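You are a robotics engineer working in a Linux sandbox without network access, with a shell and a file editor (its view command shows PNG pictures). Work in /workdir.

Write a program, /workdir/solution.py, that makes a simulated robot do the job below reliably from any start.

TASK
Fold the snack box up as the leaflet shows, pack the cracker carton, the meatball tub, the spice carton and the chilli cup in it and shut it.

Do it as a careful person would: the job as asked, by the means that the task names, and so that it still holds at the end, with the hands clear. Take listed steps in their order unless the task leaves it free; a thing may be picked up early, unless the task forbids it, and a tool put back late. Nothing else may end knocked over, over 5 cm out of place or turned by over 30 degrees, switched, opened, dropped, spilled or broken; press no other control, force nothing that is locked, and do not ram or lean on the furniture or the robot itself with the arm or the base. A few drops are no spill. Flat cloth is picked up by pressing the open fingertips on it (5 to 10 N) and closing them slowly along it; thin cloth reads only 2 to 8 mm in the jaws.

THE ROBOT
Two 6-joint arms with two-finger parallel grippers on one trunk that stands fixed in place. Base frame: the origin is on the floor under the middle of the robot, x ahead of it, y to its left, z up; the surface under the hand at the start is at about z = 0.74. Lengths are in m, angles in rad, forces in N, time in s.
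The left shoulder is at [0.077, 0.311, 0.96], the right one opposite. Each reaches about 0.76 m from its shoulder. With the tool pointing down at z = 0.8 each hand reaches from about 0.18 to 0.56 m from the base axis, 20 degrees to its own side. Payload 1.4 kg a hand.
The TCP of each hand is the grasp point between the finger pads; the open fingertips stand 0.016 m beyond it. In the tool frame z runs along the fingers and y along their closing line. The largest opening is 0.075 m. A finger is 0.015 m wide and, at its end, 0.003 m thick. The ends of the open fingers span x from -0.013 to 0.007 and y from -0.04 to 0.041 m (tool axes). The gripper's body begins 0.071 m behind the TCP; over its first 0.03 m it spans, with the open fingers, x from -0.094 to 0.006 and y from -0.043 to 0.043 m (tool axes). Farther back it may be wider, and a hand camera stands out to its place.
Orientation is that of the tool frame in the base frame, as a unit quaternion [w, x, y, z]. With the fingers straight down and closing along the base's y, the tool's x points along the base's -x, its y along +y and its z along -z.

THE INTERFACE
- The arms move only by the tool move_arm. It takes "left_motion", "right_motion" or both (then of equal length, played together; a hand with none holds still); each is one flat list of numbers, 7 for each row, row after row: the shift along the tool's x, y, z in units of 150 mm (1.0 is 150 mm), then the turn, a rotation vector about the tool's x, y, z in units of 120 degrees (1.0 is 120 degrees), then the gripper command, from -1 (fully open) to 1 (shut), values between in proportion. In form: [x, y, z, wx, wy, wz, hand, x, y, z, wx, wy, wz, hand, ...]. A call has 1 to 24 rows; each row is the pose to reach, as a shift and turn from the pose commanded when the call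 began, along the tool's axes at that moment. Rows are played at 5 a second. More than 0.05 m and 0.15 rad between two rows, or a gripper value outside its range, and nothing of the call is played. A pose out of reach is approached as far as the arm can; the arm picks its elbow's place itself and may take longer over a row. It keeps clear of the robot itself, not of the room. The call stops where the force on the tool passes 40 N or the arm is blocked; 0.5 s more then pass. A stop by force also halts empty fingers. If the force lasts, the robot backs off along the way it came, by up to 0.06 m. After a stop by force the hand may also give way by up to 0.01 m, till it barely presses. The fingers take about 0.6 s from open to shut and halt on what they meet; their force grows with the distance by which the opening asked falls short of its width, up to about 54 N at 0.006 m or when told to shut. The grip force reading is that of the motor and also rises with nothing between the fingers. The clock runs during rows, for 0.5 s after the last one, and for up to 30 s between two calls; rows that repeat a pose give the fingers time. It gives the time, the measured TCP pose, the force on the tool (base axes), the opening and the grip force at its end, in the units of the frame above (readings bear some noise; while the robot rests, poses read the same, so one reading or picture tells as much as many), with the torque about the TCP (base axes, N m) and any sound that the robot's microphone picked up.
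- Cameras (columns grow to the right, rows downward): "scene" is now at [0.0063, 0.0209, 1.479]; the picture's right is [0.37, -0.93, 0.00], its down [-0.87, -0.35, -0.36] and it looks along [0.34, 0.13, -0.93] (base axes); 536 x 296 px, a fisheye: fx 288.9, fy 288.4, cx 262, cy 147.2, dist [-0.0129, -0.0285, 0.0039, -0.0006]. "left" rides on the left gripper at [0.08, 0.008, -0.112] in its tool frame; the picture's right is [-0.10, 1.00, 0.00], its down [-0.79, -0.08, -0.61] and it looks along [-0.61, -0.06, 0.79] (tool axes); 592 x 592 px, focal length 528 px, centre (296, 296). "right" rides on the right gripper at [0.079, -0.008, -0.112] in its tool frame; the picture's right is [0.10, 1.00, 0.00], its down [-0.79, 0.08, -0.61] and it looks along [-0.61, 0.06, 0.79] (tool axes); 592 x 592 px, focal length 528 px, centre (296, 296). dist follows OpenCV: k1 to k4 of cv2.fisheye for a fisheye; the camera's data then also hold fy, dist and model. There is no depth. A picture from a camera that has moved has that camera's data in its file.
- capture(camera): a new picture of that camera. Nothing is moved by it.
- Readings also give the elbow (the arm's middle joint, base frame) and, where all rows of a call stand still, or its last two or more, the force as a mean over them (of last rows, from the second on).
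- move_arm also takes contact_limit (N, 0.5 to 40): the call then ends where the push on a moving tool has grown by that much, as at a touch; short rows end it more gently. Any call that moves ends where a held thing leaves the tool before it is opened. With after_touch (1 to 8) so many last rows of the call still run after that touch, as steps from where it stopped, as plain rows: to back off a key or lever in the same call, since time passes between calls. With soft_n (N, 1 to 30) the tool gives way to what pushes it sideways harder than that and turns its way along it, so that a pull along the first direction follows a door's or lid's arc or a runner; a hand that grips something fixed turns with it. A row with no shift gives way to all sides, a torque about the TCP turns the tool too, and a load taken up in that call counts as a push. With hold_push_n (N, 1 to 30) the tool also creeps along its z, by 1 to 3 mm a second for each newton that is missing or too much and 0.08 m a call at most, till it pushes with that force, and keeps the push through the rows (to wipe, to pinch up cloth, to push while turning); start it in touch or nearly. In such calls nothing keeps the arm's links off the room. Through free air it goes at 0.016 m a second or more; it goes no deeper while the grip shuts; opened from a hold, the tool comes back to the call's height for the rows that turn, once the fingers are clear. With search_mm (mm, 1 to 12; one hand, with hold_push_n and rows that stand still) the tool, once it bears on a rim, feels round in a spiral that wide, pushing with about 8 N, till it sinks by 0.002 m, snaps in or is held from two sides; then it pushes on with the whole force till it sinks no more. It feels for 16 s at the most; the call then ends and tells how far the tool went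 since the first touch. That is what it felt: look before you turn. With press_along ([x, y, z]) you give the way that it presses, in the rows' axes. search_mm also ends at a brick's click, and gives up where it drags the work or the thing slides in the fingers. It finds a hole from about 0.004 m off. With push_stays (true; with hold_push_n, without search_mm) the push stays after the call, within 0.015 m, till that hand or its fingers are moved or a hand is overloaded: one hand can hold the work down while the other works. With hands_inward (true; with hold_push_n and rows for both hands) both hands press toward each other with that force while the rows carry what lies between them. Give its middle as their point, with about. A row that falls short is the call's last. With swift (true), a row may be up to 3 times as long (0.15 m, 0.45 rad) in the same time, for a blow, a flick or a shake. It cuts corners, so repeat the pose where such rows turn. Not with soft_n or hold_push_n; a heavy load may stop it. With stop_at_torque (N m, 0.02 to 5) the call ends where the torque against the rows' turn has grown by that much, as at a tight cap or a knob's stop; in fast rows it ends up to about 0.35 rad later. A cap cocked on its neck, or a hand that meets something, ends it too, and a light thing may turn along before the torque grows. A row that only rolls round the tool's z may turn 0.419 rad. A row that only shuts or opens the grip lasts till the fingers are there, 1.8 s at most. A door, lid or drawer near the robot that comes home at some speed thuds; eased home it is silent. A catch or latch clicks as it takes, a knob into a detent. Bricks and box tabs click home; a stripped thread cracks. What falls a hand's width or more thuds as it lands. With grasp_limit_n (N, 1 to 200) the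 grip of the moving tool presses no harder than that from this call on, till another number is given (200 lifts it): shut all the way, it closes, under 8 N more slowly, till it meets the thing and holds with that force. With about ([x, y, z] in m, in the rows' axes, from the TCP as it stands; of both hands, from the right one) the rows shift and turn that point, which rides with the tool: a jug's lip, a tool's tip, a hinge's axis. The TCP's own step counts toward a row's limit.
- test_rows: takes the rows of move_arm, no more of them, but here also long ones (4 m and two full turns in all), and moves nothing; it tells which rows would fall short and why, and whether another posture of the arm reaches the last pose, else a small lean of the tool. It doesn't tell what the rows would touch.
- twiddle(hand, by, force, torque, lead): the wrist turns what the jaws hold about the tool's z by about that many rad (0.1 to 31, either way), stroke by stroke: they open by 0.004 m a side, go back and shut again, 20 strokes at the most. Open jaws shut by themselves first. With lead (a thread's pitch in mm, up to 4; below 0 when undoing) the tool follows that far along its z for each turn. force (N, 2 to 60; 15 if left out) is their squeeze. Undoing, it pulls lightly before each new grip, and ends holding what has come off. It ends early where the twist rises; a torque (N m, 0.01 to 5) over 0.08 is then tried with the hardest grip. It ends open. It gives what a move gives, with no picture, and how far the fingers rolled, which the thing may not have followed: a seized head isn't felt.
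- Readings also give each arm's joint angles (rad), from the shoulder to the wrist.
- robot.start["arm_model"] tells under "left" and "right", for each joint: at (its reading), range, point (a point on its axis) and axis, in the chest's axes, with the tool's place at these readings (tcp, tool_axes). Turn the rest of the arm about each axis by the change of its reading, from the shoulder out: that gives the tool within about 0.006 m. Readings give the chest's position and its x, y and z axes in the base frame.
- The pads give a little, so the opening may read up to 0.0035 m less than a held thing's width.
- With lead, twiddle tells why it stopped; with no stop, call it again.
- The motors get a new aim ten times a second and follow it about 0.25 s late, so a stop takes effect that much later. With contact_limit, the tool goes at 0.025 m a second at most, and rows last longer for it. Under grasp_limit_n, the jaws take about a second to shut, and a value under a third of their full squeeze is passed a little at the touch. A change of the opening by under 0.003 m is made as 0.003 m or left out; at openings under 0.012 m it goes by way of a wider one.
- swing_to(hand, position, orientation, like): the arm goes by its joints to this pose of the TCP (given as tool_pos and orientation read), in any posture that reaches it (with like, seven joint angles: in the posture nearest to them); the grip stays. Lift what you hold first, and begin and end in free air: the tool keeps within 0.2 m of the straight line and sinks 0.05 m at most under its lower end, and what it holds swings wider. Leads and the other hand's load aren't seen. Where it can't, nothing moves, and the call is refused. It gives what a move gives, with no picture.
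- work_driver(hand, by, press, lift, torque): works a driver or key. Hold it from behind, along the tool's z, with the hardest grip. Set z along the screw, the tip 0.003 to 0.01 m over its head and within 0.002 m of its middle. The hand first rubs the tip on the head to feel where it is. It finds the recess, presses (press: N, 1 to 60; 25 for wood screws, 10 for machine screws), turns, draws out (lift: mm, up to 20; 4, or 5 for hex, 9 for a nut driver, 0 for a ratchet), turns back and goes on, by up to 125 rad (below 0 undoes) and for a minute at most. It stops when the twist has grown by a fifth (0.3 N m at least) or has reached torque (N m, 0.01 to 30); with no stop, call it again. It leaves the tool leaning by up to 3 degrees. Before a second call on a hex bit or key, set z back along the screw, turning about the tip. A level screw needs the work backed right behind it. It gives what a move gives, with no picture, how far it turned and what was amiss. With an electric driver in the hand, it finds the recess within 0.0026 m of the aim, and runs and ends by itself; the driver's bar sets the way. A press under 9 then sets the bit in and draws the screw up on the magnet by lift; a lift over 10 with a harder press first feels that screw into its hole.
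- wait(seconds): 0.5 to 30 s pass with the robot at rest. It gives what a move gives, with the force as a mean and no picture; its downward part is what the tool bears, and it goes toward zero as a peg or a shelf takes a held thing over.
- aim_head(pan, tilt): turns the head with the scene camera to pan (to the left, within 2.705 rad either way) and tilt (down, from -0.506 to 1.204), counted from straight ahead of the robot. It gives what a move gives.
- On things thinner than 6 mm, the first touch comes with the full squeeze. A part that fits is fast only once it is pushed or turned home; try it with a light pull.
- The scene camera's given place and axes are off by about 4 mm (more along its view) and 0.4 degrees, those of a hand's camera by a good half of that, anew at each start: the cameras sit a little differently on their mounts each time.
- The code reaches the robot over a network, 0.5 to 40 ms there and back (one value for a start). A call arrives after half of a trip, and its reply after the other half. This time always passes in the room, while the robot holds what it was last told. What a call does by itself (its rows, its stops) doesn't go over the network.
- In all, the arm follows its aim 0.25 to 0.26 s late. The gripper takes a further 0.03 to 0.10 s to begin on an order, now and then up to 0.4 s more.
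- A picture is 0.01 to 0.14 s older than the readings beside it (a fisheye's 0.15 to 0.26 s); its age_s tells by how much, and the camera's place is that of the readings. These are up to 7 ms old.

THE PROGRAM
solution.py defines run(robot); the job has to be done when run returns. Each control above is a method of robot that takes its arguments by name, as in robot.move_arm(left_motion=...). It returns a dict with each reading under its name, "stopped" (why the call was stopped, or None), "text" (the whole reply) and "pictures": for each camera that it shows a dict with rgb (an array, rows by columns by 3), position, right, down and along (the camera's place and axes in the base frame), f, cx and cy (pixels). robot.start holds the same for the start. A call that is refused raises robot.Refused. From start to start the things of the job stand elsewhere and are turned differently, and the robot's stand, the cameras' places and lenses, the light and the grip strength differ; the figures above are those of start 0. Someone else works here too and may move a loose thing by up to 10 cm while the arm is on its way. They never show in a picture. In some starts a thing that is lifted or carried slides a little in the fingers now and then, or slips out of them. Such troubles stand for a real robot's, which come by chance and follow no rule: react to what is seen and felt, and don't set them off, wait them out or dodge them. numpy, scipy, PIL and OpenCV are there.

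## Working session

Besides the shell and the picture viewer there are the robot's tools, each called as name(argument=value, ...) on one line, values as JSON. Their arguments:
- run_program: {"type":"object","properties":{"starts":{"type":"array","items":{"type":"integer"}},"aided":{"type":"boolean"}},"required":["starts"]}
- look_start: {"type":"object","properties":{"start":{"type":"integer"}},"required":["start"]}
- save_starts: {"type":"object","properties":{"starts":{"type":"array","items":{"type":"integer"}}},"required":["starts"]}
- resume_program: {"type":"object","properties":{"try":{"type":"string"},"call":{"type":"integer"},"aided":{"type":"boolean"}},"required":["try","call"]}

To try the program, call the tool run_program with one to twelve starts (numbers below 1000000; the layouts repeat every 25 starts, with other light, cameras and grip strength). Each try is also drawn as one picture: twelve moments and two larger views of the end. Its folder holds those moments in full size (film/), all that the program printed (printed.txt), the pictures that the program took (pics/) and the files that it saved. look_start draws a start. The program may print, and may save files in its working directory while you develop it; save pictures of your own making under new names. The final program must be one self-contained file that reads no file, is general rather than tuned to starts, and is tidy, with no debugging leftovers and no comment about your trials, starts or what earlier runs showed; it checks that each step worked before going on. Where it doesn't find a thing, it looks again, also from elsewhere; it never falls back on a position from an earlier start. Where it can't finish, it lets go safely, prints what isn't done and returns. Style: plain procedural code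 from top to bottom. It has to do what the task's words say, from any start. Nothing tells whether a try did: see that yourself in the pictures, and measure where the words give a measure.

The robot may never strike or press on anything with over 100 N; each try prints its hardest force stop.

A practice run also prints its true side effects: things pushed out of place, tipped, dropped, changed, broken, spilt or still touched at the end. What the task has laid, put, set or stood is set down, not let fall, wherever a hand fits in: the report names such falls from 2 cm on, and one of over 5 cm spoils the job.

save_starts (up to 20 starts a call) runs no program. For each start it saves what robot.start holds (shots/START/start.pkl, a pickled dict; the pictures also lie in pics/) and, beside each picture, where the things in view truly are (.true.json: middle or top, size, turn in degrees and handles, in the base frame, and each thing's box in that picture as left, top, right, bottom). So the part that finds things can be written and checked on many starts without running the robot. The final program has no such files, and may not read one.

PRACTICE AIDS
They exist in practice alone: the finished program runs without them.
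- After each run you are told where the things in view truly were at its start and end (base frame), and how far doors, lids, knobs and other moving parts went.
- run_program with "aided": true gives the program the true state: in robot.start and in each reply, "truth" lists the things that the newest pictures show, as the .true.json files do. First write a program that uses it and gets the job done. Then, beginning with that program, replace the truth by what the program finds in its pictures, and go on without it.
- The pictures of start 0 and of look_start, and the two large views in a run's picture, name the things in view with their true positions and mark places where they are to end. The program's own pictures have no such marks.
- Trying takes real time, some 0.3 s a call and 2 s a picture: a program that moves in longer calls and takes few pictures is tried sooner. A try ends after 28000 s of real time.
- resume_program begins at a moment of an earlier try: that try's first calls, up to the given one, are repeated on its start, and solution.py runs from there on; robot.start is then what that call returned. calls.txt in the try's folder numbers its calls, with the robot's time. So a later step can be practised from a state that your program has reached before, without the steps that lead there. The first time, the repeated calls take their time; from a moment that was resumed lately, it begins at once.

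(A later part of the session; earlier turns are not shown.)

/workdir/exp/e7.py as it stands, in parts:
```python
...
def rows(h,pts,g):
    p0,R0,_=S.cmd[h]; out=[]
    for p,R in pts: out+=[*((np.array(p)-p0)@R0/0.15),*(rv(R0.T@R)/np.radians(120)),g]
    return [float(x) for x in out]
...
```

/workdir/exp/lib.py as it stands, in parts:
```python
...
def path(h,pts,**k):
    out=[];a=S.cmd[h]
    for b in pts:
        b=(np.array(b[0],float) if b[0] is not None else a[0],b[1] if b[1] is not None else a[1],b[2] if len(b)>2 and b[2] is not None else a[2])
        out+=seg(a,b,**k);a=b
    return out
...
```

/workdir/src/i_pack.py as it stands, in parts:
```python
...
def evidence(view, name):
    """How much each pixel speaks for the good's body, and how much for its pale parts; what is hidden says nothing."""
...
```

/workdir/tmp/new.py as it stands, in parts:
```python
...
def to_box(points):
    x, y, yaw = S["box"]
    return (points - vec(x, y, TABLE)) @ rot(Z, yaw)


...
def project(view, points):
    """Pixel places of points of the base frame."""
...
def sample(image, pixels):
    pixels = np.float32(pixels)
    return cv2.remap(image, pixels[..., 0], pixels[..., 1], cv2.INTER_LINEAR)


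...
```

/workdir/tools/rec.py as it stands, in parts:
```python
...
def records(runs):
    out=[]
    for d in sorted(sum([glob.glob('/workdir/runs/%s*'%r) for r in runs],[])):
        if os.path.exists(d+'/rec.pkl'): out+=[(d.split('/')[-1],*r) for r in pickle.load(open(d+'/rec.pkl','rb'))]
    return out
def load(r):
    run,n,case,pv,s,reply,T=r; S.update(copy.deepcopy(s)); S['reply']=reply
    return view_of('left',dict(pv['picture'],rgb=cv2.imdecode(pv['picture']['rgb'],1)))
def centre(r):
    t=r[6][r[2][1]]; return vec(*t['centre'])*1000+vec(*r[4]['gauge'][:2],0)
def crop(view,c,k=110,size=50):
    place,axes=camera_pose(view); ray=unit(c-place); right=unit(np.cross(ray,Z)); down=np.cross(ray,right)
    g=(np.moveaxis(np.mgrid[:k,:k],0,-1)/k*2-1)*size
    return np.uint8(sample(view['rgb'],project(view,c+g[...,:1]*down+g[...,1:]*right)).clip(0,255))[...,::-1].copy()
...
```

```bash
cd /workdir; for s in 1009 1015 1001; do echo "=== $s"; grep -E "CASE|RESULT|solid|plan|sight|Trying|>>|Stopped|END|packed" runs/129_start$s/log.txt | sed -n '/CASE/,$p' | cut -c1-170 | head -60; done
```

```text
=== 1009
CASE 758 cracker carton wall box frame [ 92. 297.  21.] tilt 0
Trying again: upset
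777 solid cra 3 0.87 err [ -95. -137.  -11.] tilt 173/0 toward -155
786 solid cra 7 0.89 err [ -95. -137.  -11.] tilt 176/0 toward -139
  plan span 44 tool [  1. -73. -68.] -> [ 29.  51. -81.] left tilt 99 margins 0.00 0.00 0.00 5s
800 sight cra 0.24 z9 t90  
802 sight cra 0.29 z9 t90  
804 sight cra 0.32 z9 t90  
812 solid cra 3 0.52 err [-0.  1. -1.] tilt 93/90 toward 54
821 solid cra 7 0.62 err [ 1.  1. -2.] tilt 89/90 toward 59
  plan span 44 tool [-30. -49. -82.] -> [ 35.  61. -71.] left tilt 9 margins 0.00 0.00 0.00 4s
835 sight cra 0.77 z9 t0 err [ 0.2 -1.6 -0.6] 
838 sight cra 0.80 z9 t0 err [-1.4 -4.8 -0.6] 
850 sight cra 0.78 z3 t0 err [ 13.9  -0.6 178.9] in box [-26.1 -33.1]
850 t=1927 packed cracker carton
852 sight mea 0.87 z9 t0 err [-0.8 -0.6  0. ] 
CASE 864 meatball tub boxside box frame [23. 29. 29.] tilt 82
Trying again: upset
883 solid mea 3 0.51 err [  57. -109.  -19.] tilt 65/82 toward -77
893 solid mea 7 0.37 err [  64. -110.  -18.] tilt 51/82 toward -80
  plan span 56 tool [ 49. -49. -72.] -> [ -0. -71. -71.] left tilt 45 margins -0.03 0.00 -0.03 6s
Trying again: the jaws did not close on the meatball tub
918 solid mea 3 0.53 err [ 58. -93. -10.] tilt 87/82 toward -12
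929 solid mea 7 0.44 err [ 55. -97.  -9.] tilt 85/82 toward -11
  plan span 56 tool [ 73. -27. -63.] -> [ 61.  35. -71.] left tilt 90 margins -0.02 0.00 -0.03 2s
Trying again: the jaws did not close on the meatball tub
975 solid mea 3 0.49 err [  68. -179.   23.] tilt 85/82 toward 32
984 solid mea 7 0.43 err [  69. -181.   20.] tilt 83/82 toward 28
Trying again: the meatball tub lies where the hand can't take it
1004 solid mea 3 0.42 err [  63. -180.   25.] tilt 87/82 toward 14
1012 solid mea 7 0.36 err [  68. -180.   24.] tilt 80/82 toward 24
  plan span 56 tool [ 43. -74. -52.] -> [ 61.  35. -71.] left tilt 45 margins -0.07 0.00 0.00 7s
Trying again: the jaws did not close on the meatball tub
1039 solid mea 3 0.28 err [  96. -176.  -12.] tilt 45/82 toward 97
1050 solid mea 7 0.26 err [  85. -159.  -12.] tilt 40/82 toward 103
1053 sight mea 0.32 z-10 t82  
1062 solid mea 3 0.18 err [184. 468. -14.] tilt 53/82 toward -169
1071 solid mea 7 0.12 err [196. 375. -19.] tilt 52/82 toward 155
1073 sight mea 0.13 z-10 t82  
1076 sight mea 0.28 z-10 t82  
1079 sight mea 0.28 z-10 t82  
1086 solid mea 3 0.47 err [  54. -106.   -9.] tilt 80/82 toward -42
1096 solid mea 7 0.39 err [  52. -113.  -10.] tilt 81/82 toward -55
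  plan span 56 tool [ 55. -48. -69.] -> [ 61.  35. -71.] left tilt 81 margins -0.03 0.00 -0.13 7s
Trying again: the jaws did not close on the meatball tub
1140 solid mea 3 0.57 err [  80. -185.   20.] tilt 95/82 toward 21
1150 solid mea 7 0.47 err [  82. -184.   16.] tilt 93/82 toward 27
Trying again: the meatball tub lies where the hand can't take it
1168 solid mea 3 0.28 err [105. -67.  25.] tilt 52/82 toward -166
1177 solid mea 7 0.24 err [ 109. -158.   -8.] tilt 49/82 toward 111
1179 sight mea 0.26 z-8 t82  
1189 solid mea 3 0.18 err [116. 562. -19.] tilt 62/82 toward -163
1197 solid mea 7 0.07 err [112. 564. -19.] tilt 37/82 toward -158
1199 sight mea 0.21 z-8 t82  
1203 sight mea 0.26 z-8 t82  
1205 sight mea 0.21 z-8 t82  
1212 solid mea 3 0.47 err [-102.  -59.    2.] tilt 107/82 toward -172
1221 solid mea 7 0.29 err [ -88. -106.  -16.] tilt 146/82 toward -73
  plan span 56 tool [ 26. -74. -62.] -> [-29. -51. -81.] left tilt 126 margins -0.01 0.00 0.00 5s
Trying again: the jaws did not close on the meatball tub
=== 1015
CASE 758 cracker carton in box frame [-27. -20.  15.] tilt 0
Trying again: upset
777 solid cra 3 0.60 err [-1. -2. -1.] tilt 1/0 toward -145
786 solid cra 7 0.58 err [-0. -2. -1.] tilt 1/0 toward -99
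788 sight cra 0.81 z3 t0 err [ 3.  -0.2 -0.7] in box [-25.7 -19.1]
791 sight cra 0.70 z3 t0 err [-12.2  -1.  179.3] in box [-40.9 -19. ]
Trying again: the cracker carton is not where it was
811 solid cra 3 0.48 err [ 0. -0.  2.] tilt 2/0 toward -154
819 solid cra 7 0.55 err [-0. -1. -0.] tilt 0/0 toward -7
821 sight cra 0.83 z3 t0 err [-0.9 -2.1 -0.7] in box [-29.1 -21.9]
825 sight cra 0.69 z3 t0 err [-14.5  -2.1 179.3] in box [-42.7 -21. ]
Trying again: the cracker carton is not where it was
845 solid cra 3 0.67 err [ 1. -1. -1.] tilt 1/0 toward 146
854 solid cra 7 0.66 err [ 0. -1. -1.] tilt 1/0 toward 88
856 sight cra 0.82 z3 t0 err [ 1.3 -0.5 -0.7] in box [-26.7 -19.7]
860 sight cra 0.70 z3 t0 err [-14.7  -2.1 179.3] in box [-42.8 -20.3]
Trying again: the cracker carton is not where it was
879 solid cra 3 0.67 err [-1. -1.  1.] tilt 1/0 toward 118
888 solid cra 7 0.67 err [ 1. -2. -1.] tilt 1/0 toward 171
890 sight cra 0.72 z3 t0 err [ 1.5 -0.3  0.3] in box [-26.7 -20.4]
893 sight cra 0.72 z3 t0 err [-14.5  -3.5 179.3] in box [-42.9 -22.6]
Trying again: the cracker carton is not where it was
913 solid cra 3 0.70 err [ 0. -2. -2.] tilt 2/0 toward 120
922 solid cra 7 0.68 err [ 1. -1. -1.] tilt 2/0 toward 159
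924 sight cra 0.81 z3 t0 err [-0.7 -2.2 -0.7] in box [-28.9 -22.7]
924 t=2114 packed cracker carton
926 sight mea 0.89 z9 t0 err [-0.7 -2.4  0. ] 
CASE 932 meatball tub wall box frame [72. 72. 66.] tilt 8
Trying again: upset
950 solid mea 3 0.49 err [   9. -129.  -33.] tilt 173/8 toward -82
960 solid mea 7 0.48 err [  78. -104.   -5.] tilt 97/47 toward -21
  plan span 56 tool [ 31. -61. -73.] -> [ 61.  35. -71.] left tilt 81 margins -0.05 0.00 -0.00 5s
Trying again: the jaws did not close on the meatball tub
1008 solid mea 3 0.55 err [  85. -102.    6.] tilt 78/0 toward -15
1016 solid mea 7 0.53 err [  84. -104.    5.] tilt 80/0 toward -20
  plan span 56 tool [ 59. -46. -67.] -> [ 61.  35. -71.] left tilt 81 margins -0.06 0.00 0.00 11s
Trying again: the jaws did not close on the meatball tub
1063 solid mea 3 0.61 err [  85. -101.    5.] tilt 90/0 toward -15
1073 solid mea 7 0.56 err [ 87. -99.   5.] tilt 89/0 toward -10
  plan span 56 tool [ 52. -53. -67.] -> [ 61.  35. -71.] left tilt 81 margins -0.03 0.00 0.00 6s
Trying again: the jaws did not close on the meatball tub
1119 solid mea 3 0.53 err [  87. -105.    3.] tilt 87/0 toward -3
1131 solid mea 7 0.57 err [  92. -104.    0.] tilt 84/0 toward -11
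  plan span 56 tool [ 60. -43. -68.] -> [ 61.  35. -71.] left tilt 81 margins -0.07 0.00 0.00 4s
Trying again: the jaws did not close on the meatball tub
1177 solid mea 3 0.54 err [ 89. -97.   9.] tilt 85/0 toward 2
1186 solid mea 7 0.48 err [  90. -100.    6.] tilt 86/0 toward 3
  plan span 56 tool [ 40. -54. -74.] -> [ 61.  35. -71.] left tilt 63 margins -0.06 0.00 0.00 6s
Trying again: the jaws did not close on the meatball tub
1233 solid mea 3 0.60 err [  91. -108.    3.] tilt 92/0 toward -24
1242 solid mea 7 0.55 err [  91. -109.    2.] tilt 85/0 toward -26
Trying again: the meatball tub lies where the hand can't take it
1261 solid mea 3 0.47 err [  78. -109.   10.] tilt 154/0 toward 74
1272 solid mea 7 0.41 err [  84. -126.    4.] tilt 53/0 toward -100
  plan span 56 tool [ 62. -55. -56.] -> [ 35. -61. -71.] left tilt 45 margins -0.04 0.00 0.00 4s
Trying again: the jaws did not close on the meatball tub
1318 solid mea 3 0.47 err [  86. -108.    5.] tilt 89/0 toward -29
1327 solid mea 7 0.46 err [ 88. -99.   6.] tilt 94/0 toward 3
  plan span 56 tool [ 68. -23. -70.] -> [ 61.  35. -71.] left tilt 90 margins 0.00 0.00 0.00 2s
Trying again: the jaws did not close on the meatball tub
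=== 1001
CASE 792 cracker carton side box frame [ 41. 306.  33.] tilt 91
Trying again: upset
812 solid cra 3 0.78 err [ 2. -4. -3.] tilt 91/91 toward -144
820 solid cra 7 0.68 err [ 2. -3. -2.] tilt 90/91 toward -143
  plan span 66 tool [ 46.  37. -81.] -> [ -0. -71. -71.] left tilt 9 margins 0.00 0.00 0.00 2s
833 sight cra 0.77 z9 t0 err [ 1.9 -3.2 -0.1] 
836 sight cra 0.86 z9 t0 err [ 2.7 -1.6 -0.1] 
848 sight cra 0.80 z3 t0 err [-0.8 -2.   0.4] in box [-39.  -33.1]
848 t=1864 packed cracker carton
850 sight mea 0.86 z9 t0 err [ 3.1 -0.9 -0. ] 
CASE 865 meatball tub boxside box frame [29. 43. 29.] tilt 82
Trying again: upset
885 solid mea 3 0.52 err [  52. -102.   -4.] tilt 110/82 toward -35
894 solid mea 7 0.58 err [  58. -103.   -7.] tilt 93/82 toward -27
  plan span 56 tool [ 51. -47. -72.] -> [ 61.  35. -71.] left tilt 90 margins -0.06 0.00 0.00 2s
Trying again: the jaws did not close on the meatball tub
940 solid mea 3 0.63 err [  67. -101.   -7.] tilt 103/82 toward -0
950 solid mea 7 0.56 err [ 71. -98.  -7.] tilt 87/82 toward 6
  plan span 56 tool [ 67. -54. -51.] -> [ 61.  35. -71.] left tilt 81 margins 0.00 0.00 0.00 2s
Trying again: the jaws did not close on the meatball tub
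977 solid mea 3 0.51 err [  77. -105.    8.] tilt 87/0 toward 3
988 solid mea 7 0.48 err [  72. -110.    7.] tilt 85/0 toward -41
  plan span 56 tool [ 65. -41. -64.] -> [ 61.  35. -71.] left tilt 90 margins -0.02 0.00 0.00 2s
Trying again: the jaws did not close on the meatball tub
1032 solid mea 3 0.58 err [  74. -101.    9.] tilt 109/0 toward -31
1042 solid mea 7 0.58 err [  83. -103.    6.] tilt 91/0 toward -18
  plan span 56 tool [ 46. -46. -76.] -> [ 61.  35. -71.] left tilt 81 margins -0.03 0.00 0.00 7s
Trying again: the jaws did not close on the meatball tub
1088 solid mea 3 0.50 err [  90. -105.    5.] tilt 88/0 toward -13
1097 solid mea 7 0.51 err [  89. -108.    5.] tilt 83/0 toward -19
  plan span 56 tool [ 59. -39. -71.] -> [ 61.  35. -71.] left tilt 81 margins -0.06 0.00 0.00 2s
Trying again: the jaws did not close on the meatball tub
1143 solid mea 3 0.64 err [  96. -109.    1.] tilt 82/0 toward -30
1153 solid mea 7 0.53 err [  94. -107.    4.] tilt 79/0 toward -31
  plan span 56 tool [ 32. -63. -71.] -> [ 61.  35. -71.] left tilt 72 margins -0.03 0.00 0.00 5s
Trying again: the jaws did not close on the meatball tub
1199 solid mea 3 0.65 err [  82. -101.    9.] tilt 112/0 toward -14
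1208 solid mea 7 0.50 err [  92. -100.    7.] tilt 89/0 toward -4
  plan span 56 tool [ 27. -69. -67.] -> [ 61.  35. -71.] left tilt 63 margins -0.05 0.00 0.00 2s
Trying again: the jaws did not close on the meatball tub
1255 solid mea 3 0.58 err [  97. -111.    1.] tilt 75/0 toward -31
1264 solid mea 7 0.48 err [  94. -109.    6.] tilt 81/0 toward -39
  plan span 56 tool [  6. -80. -59.] -> [ 61.  35. -71.] left tilt 72 margins -0.00 0.00 -0.02 2s
Trying again: the jaws did not close on the meatball tub
RESULT [('cra', array([-51., -30.,  15.]), 0), ('mea', array([-2., 46., 16.]), 0), ('spi', array([ 99., 244.,  20.]), 0), ('chi', array([151., 326.,  21.]), 0)]
Stopped because the meatball tub is not seen in the box - not done: packing the goods, shutting it
END 1283 t=2991 real 4017s Sf=89 Sn=89 Eff=90 Efn=90 FW=89 WT=84 IW=96 Ebf=92 Ebn=91 BW=30 L=34 Wf=91 Wn=92 LF=55 box 378 -176 y2 z0 t0
```

```bash
cd /workdir; cat tools/rec.py; cat tools/solid1.py; cat tools/mask1.py
```

```text
import sys,os; os.environ['DRY']='1'; os.environ['OMP_NUM_THREADS']='1'; sys.path[:0]=['/workdir/exp2']
import dev
from dev import *
cv2.setNumThreads(1)
def records(runs):
    out=[]
    for d in sorted(sum([glob.glob('/workdir/runs/%s*'%r) for r in runs],[])):
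        if os.path.exists(d+'/rec.pkl'): out+=[(d.split('/')[-1],*r) for r in pickle.load(open(d+'/rec.pkl','rb'))]
    return out
def load(r):
    run,n,case,pv,s,reply,T=r; S.update(copy.deepcopy(s)); S['reply']=reply
    return view_of('left',dict(pv['picture'],rgb=cv2.imdecode(pv['picture']['rgb'],1)))
def centre(r):
    t=r[6][r[2][1]]; return vec(*t['centre'])*1000+vec(*r[4]['gauge'][:2],0)
def crop(view,c,k=110,size=50):
    place,axes=camera_pose(view); ray=unit(c-place); right=unit(np.cross(ray,Z)); down=np.cross(ray,right)
    g=(np.moveaxis(np.mgrid[:k,:k],0,-1)/k*2-1)*size
    return np.uint8(sample(view['rgb'],project(view,c+g[...,:1]*down+g[...,1:]*right)).clip(0,255))[...,::-1].copy()
if __name__=='__main__':
    R=records(sys.argv[1:]); cases={}
    for r in R: cases.setdefault((r[0],r[2]),[]).append(r)
    rows=[]
    for (run,case),rs in cases.items():
        if rs[0][6][case[1]]['tilt']<60: continue
        ims=[]
        for r in rs[:14]:
            v=load(r); c=centre(r); im=crop(v,c); ray=toward_camera(v,c)
            cv2.putText(im,'%.0f/%.0f'%(bearing(ray),np.degrees(np.arcsin(ray[2]))),(2,106),0,.4,(255,255,0),1); ims.append(im)
        cv2.putText(ims[0],run[9:]+':%d'%case[0],(2,12),0,.45,(0,0,255),2)
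        rows.append(np.hstack(ims+[ims[0]*0]*(14-len(ims))))
    cv2.imwrite('/workdir/tmp/a.png',np.vstack(rows))
import sys; sys.path[:0]=['/workdir/tools']
from rec import *
import multiprocessing as mp
exec(open('/workdir/tmp/solid.py').read(),vars(dev))
R=records(sys.argv[1:]); cases={}
for r in R: cases.setdefault((r[0],r[2]),[]).append(r)
def job(key):
    rs=cases[key]; name=key[1][1]; c=centre(rs[0]); tilt=rs[0][6][name]['tilt']; t=time.time()
    rs=[r for r in rs if np.linalg.norm(centre(r)-c)<2]
    vs=[load(r) for r in rs[:5]]; rng=np.random.default_rng(len(rs))
    m,F,s=dev.fit_solid(vs[:3],name,c+rng.uniform(-60,60,3),100); o='%s %d %s t%3d | %.2f %3.0f'%(key[0][9:].rjust(2),key[1][0],name[:3],tilt,s,np.linalg.norm(m-c))
    m,F,s=dev.fit_solid(vs,name,m,30); o+=' | %.2f err %s tilt %.0f toward %.0f (%d views) %.0fs'%(s,m-c,np.degrees(np.arccos(F[2,2])),bearing(F[:,2]),len(vs),time.time()-t)
    P,N,pale=dev.skin(name); ims=[]
    for v in vs:
        im=v['rgb'].copy(); vis=N@F.T@toward_camera(v,m)>0
        for p,w in zip(project(v,m+P@F.T)[vis],pale[vis]): cv2.circle(im,tuple(int(x) for x in p),1,(0,0,255) if w else (0,255,255),-1)
        ims.append(crop(dict(v,rgb=im),c,100,55))
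    return o,np.hstack(ims+[ims[0]*0]*(5-len(ims)))
out=mp.Pool(2).map(job,list(cases),1)
print('\n'.join(o for o,_ in out)); rows=[im for _,im in out]; rows+=[rows[0]*0]*(-len(rows)%3)
cv2.imwrite('/workdir/tmp/a.png',np.hstack([np.vstack(rows[i::3]) for i in range(3)]))
import sys; sys.path[:0]=['/workdir/tools']
from rec import *
SH={"cracker carton":((-20,0.3,0.2),(13,1,9)),"meatball tub":((-60,0,0),(300,1,0.47)),"spice carton":((65,0.25,0),(175,1,9)),"chilli cup":((11,0.6,0.3),(36,1,9))}
def masks(view,name):
    hsv=cv2.cvtColor(view['rgb'],cv2.COLOR_RGB2HSV); hsv[...,2]/=np.percentile(hsv[...,2][view['clear']>0],70); hsv[...,0]=(hsv[...,0]+60)%360-60
    ink=cv2.inRange(hsv,*SH[name])>0
    cream=(hsv[...,1]<0.6)&(hsv[...,2]>0.55)&~ink
    return ink,cream
R=records(sys.argv[1:]); cases={}
for r in R: cases.setdefault((r[0],r[2]),[]).append(r)
rows=[]
for (run,case),rs in cases.items():
    if rs[0][6][case[1]]['tilt']<60: continue
    ims=[]
    for r in rs[:5]:
        v=load(r); c=centre(r); ims.append(crop(v,c,100,70)); i,w=masks(v,case[1]); k=v['clear']>0
        v['rgb']=np.float32(np.dstack([i&k,w&k,~k])*[255,150,120]); ims.append(crop(v,c,100,70))
    rows.append(np.hstack(ims+[ims[0]*0]*(10-len(ims))))
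rows+=[rows[0]*0]*(len(rows)%2)
cv2.imwrite('/workdir/tmp/a.png',np.hstack([np.vstack(rows[::2]),np.vstack(rows[1::2])]))
```

```bash
cd /workdir; cat > tools/rec2.py <<'E'
import sys; sys.path[:0]=['/workdir/tools']
from rec import *
R=records([sys.argv[1]]); lo,hi=int(sys.argv[2]),int(sys.argv[3]); rows=[[],[]]
for r in R:
    if lo<=r[1]<=hi:
        v=load(r); name=r[2][1]; c=centre(r); b,l=dev.evidence(v,name); im=np.uint8(v['rgb'].clip(0,255))[...,::-1].copy()
        cv2.circle(im,tuple(int(x) for x in project(v,c[None])[0]),6,(255,0,255),2)
        rows[0].append(cv2.resize(im,(300,300))); rows[1].append(cv2.resize(np.uint8(np.dstack([(l>0.3)*255,(b==0)*90,(b>0.3)*255])),(300,300)))
cv2.imwrite('/workdir/tmp/a.png',np.vstack([np.hstack(x[:6]) for x in rows]))
E
python tools/rec2.py 129_start1015 985 1016
```

```text
(no output)
```

View /workdir/tmp/a.png

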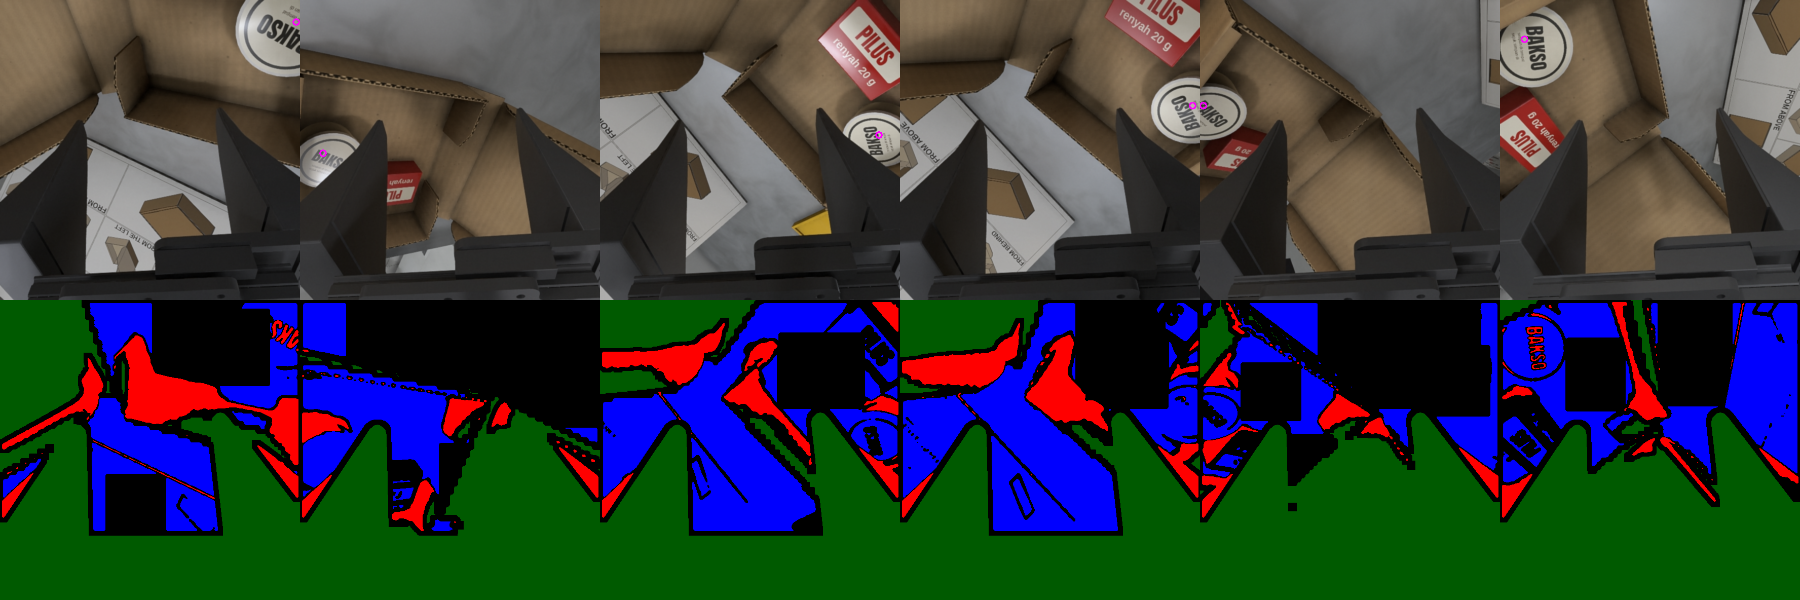

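```bash
cd /workdir; cat > tools/rec3.py <<'E'
import sys; sys.path[:0]=['/workdir/tools']
from rec import *
R=records(sys.argv[2:]); cases={}
for r in R:
    if r[2][1].startswith(sys.argv[1]): cases.setdefault((r[0],tuple((centre(r)/8).round()),r[6][r[2][1]]['tilt']//10),[]).append(r)
rows=[]
for key,rs in cases.items():
    ims=[]; S.update(copy.deepcopy(rs[0][4])); print(key,len(rs),rs[0][1],to_box(centre(rs[0])).round())
    for r in rs:
        v=load(r); c=centre(r); p=project(v,c[None])
        if len(ims)<7 and sample(np.float32(v['clear']),p[None])[0,0]>0.5 and (p>30).all() and (p<560).all(): ims.append(crop(v,c,120,60))
    if ims:
        cv2.putText(ims[0],key[0][9:]+':%d'%rs[0][1],(2,12),0,.45,(0,0,255),2); rows.append(np.hstack(ims+[ims[0]*0]*(7-len(ims))))
rows+=[rows[0]*0]*(len(rows)%2)
cv2.imwrite('/workdir/tmp/a.png',np.hstack([np.vstack(rows[::2]),np.vstack(rows[1::2])]))
E
python tools/rec3.py mea 129
```

```text
('129_start1001', (np.float64(50.0), np.float64(-15.0), np.float64(96.0)), 8) 7 879 [30. 43. 29.]
('129_start1001', (np.float64(50.0), np.float64(-14.0), np.float64(96.0)), 8) 7 935 [21. 44. 29.]
('129_start1001', (np.float64(50.0), np.float64(-14.0), np.float64(94.0)), 0) 7 972 [13. 46. 16.]
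('129_start1001', (np.float64(48.0), np.float64(-14.0), np.float64(94.0)), 0) 14 1027 [ 9. 45. 16.]
('129_start1001', (np.float64(47.0), np.float64(-14.0), np.float64(94.0)), 0) 21 1138 [ 1. 47. 16.]
('129_start1002', (np.float64(55.0), np.float64(-20.0), np.float64(94.0)), 18) 7 864 [61. -4. 16.]
('129_start1002', (np.float64(55.0), np.float64(-22.0), np.float64(94.0)), 18) 7 920 [ 61. -20.  16.]
('129_start1002', (np.float64(55.0), np.float64(-21.0), np.float64(94.0)), 18) 7 975 [ 60. -11.  16.]
('129_start1002', (np.float64(54.0), np.float64(-21.0), np.float64(94.0)), 18) 7 1033 [61. -8. 16.]
('129_start1002', (np.float64(54.0), np.float64(-22.0), np.float64(94.0)), 18) 7 1070 [ 60. -17.  16.]
('129_start1002', (np.float64(56.0), np.float64(-25.0), np.float64(94.0)), 18) 7 1107 [ 60. -27.  16.]
('129_start1004', (np.float64(47.0), np.float64(-15.0), np.float64(96.0)), 8) 7 856 [ 3. 41. 29.]
('129_start1004', (np.float64(48.0), np.float64(-15.0), np.float64(96.0)), 8) 7 912 [ 4. 44. 29.]
('129_start1004', (np.float64(46.0), np.float64(-15.0), np.float64(96.0)), 8) 7 967 [-5. 45. 29.]
('129_start1004', (np.float64(45.0), np.float64(-14.0), np.float64(96.0)), 8) 7 1021 [-18.  48.  29.]
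('129_start1004', (np.float64(45.0), np.float64(-15.0), np.float64(96.0)), 8) 14 1058 [-15.  46.  29.]
('129_start1004', (np.float64(46.0), np.float64(-17.0), np.float64(96.0)), 8) 7 1134 [-21.  50.  29.]
('129_start1004', (np.float64(44.0), np.float64(-14.0), np.float64(96.0)), 8) 7 1190 [-25.  49.  29.]
('129_start1005', (np.float64(70.0), np.float64(4.0), np.float64(94.0)), 0) 7 944 [184. 192.  13.]
('129_start1006', (np.float64(65.0), np.float64(23.0), np.float64(97.0)), 8) 7 842 [156. 333.  35.]
('129_start1009', (np.float64(49.0), np.float64(-16.0), np.float64(96.0)), 8) 7 878 [24. 27. 29.]
('129_start1009', (np.float64(50.0), np.float64(-18.0), np.float64(96.0)), 8) 6 913 [28. 30. 29.]
('129_start1009', (np.float64(50.0), np.float64(-17.0), np.float64(96.0)), 8) 1 929 [32. 35. 29.]
('129_start1009', (np.float64(51.0), np.float64(-16.0), np.float64(96.0)), 8) 14 970 [33. 35. 29.]
('129_start1009', (np.float64(52.0), np.float64(-17.0), np.float64(96.0)), 8) 21 1034 [32. 34. 29.]
('129_start1009', (np.float64(50.0), np.float64(-16.0), np.float64(96.0)), 8) 28 1135 [23. 35. 29.]
('129_start1009', (np.float64(51.0), np.float64(-17.0), np.float64(96.0)), 8) 21 1245 [21. 31. 29.]
('129_start1011', (np.float64(48.0), np.float64(-14.0), np.float64(96.0)), 8) 7 862 [13. 46. 29.]
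('129_start1011', (np.float64(48.0), np.float64(-15.0), np.float64(96.0)), 8) 7 917 [13. 43. 29.]
('129_start1011', (np.float64(49.0), np.float64(-15.0), np.float64(96.0)), 8) 7 953 [12. 39. 29.]
('129_start1011', (np.float64(47.0), np.float64(-15.0), np.float64(96.0)), 8) 7 1006 [ 7. 39. 29.]
('129_start1011', (np.float64(46.0), np.float64(-15.0), np.float64(96.0)), 8) 21 1059 [-0. 40. 29.]
('129_start1011', (np.float64(45.0), np.float64(-15.0), np.float64(96.0)), 8) 7 1174 [-10.  41.  29.]
('129_start1012', (np.float64(51.0), np.float64(-15.0), np.float64(96.0)), 8) 41 845 [37. 40. 29.]
('129_start1012', (np.float64(51.0), np.float64(-16.0), np.float64(96.0)), 8) 7 1015 [45. 52. 29.]
('129_start1012', (np.float64(52.0), np.float64(-13.0), np.float64(96.0)), 8) 7 1067 [54. 55. 29.]
('129_start1012', (np.float64(53.0), np.float64(-13.0), np.float64(96.0)), 8) 34 1117 [57. 55. 29.]
('129_start1015', (np.float64(56.0), np.float64(-12.0), np.float64(101.0)), 0) 5 946 [71. 74. 66.]
('129_start1015', (np.float64(48.0), np.float64(-15.0), np.float64(96.0)), 4) 2 958 [ 8. 50. 29.]
('129_start1015', (np.float64(48.0), np.float64(-15.0), np.float64(94.0)), 0) 21 1003 [ 8. 48. 16.]
('129_start1015', (np.float64(48.0), np.float64(-16.0), np.float64(94.0)), 0) 7 1172 [ 3. 45. 16.]
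('129_start1015', (np.float64(47.0), np.float64(-16.0), np.float64(94.0)), 0) 21 1228 [-0. 47. 16.]
('129_start1019', (np.float64(63.0), np.float64(-5.0), np.float64(94.0)), 0) 56 880 [133. 112.  13.]
```

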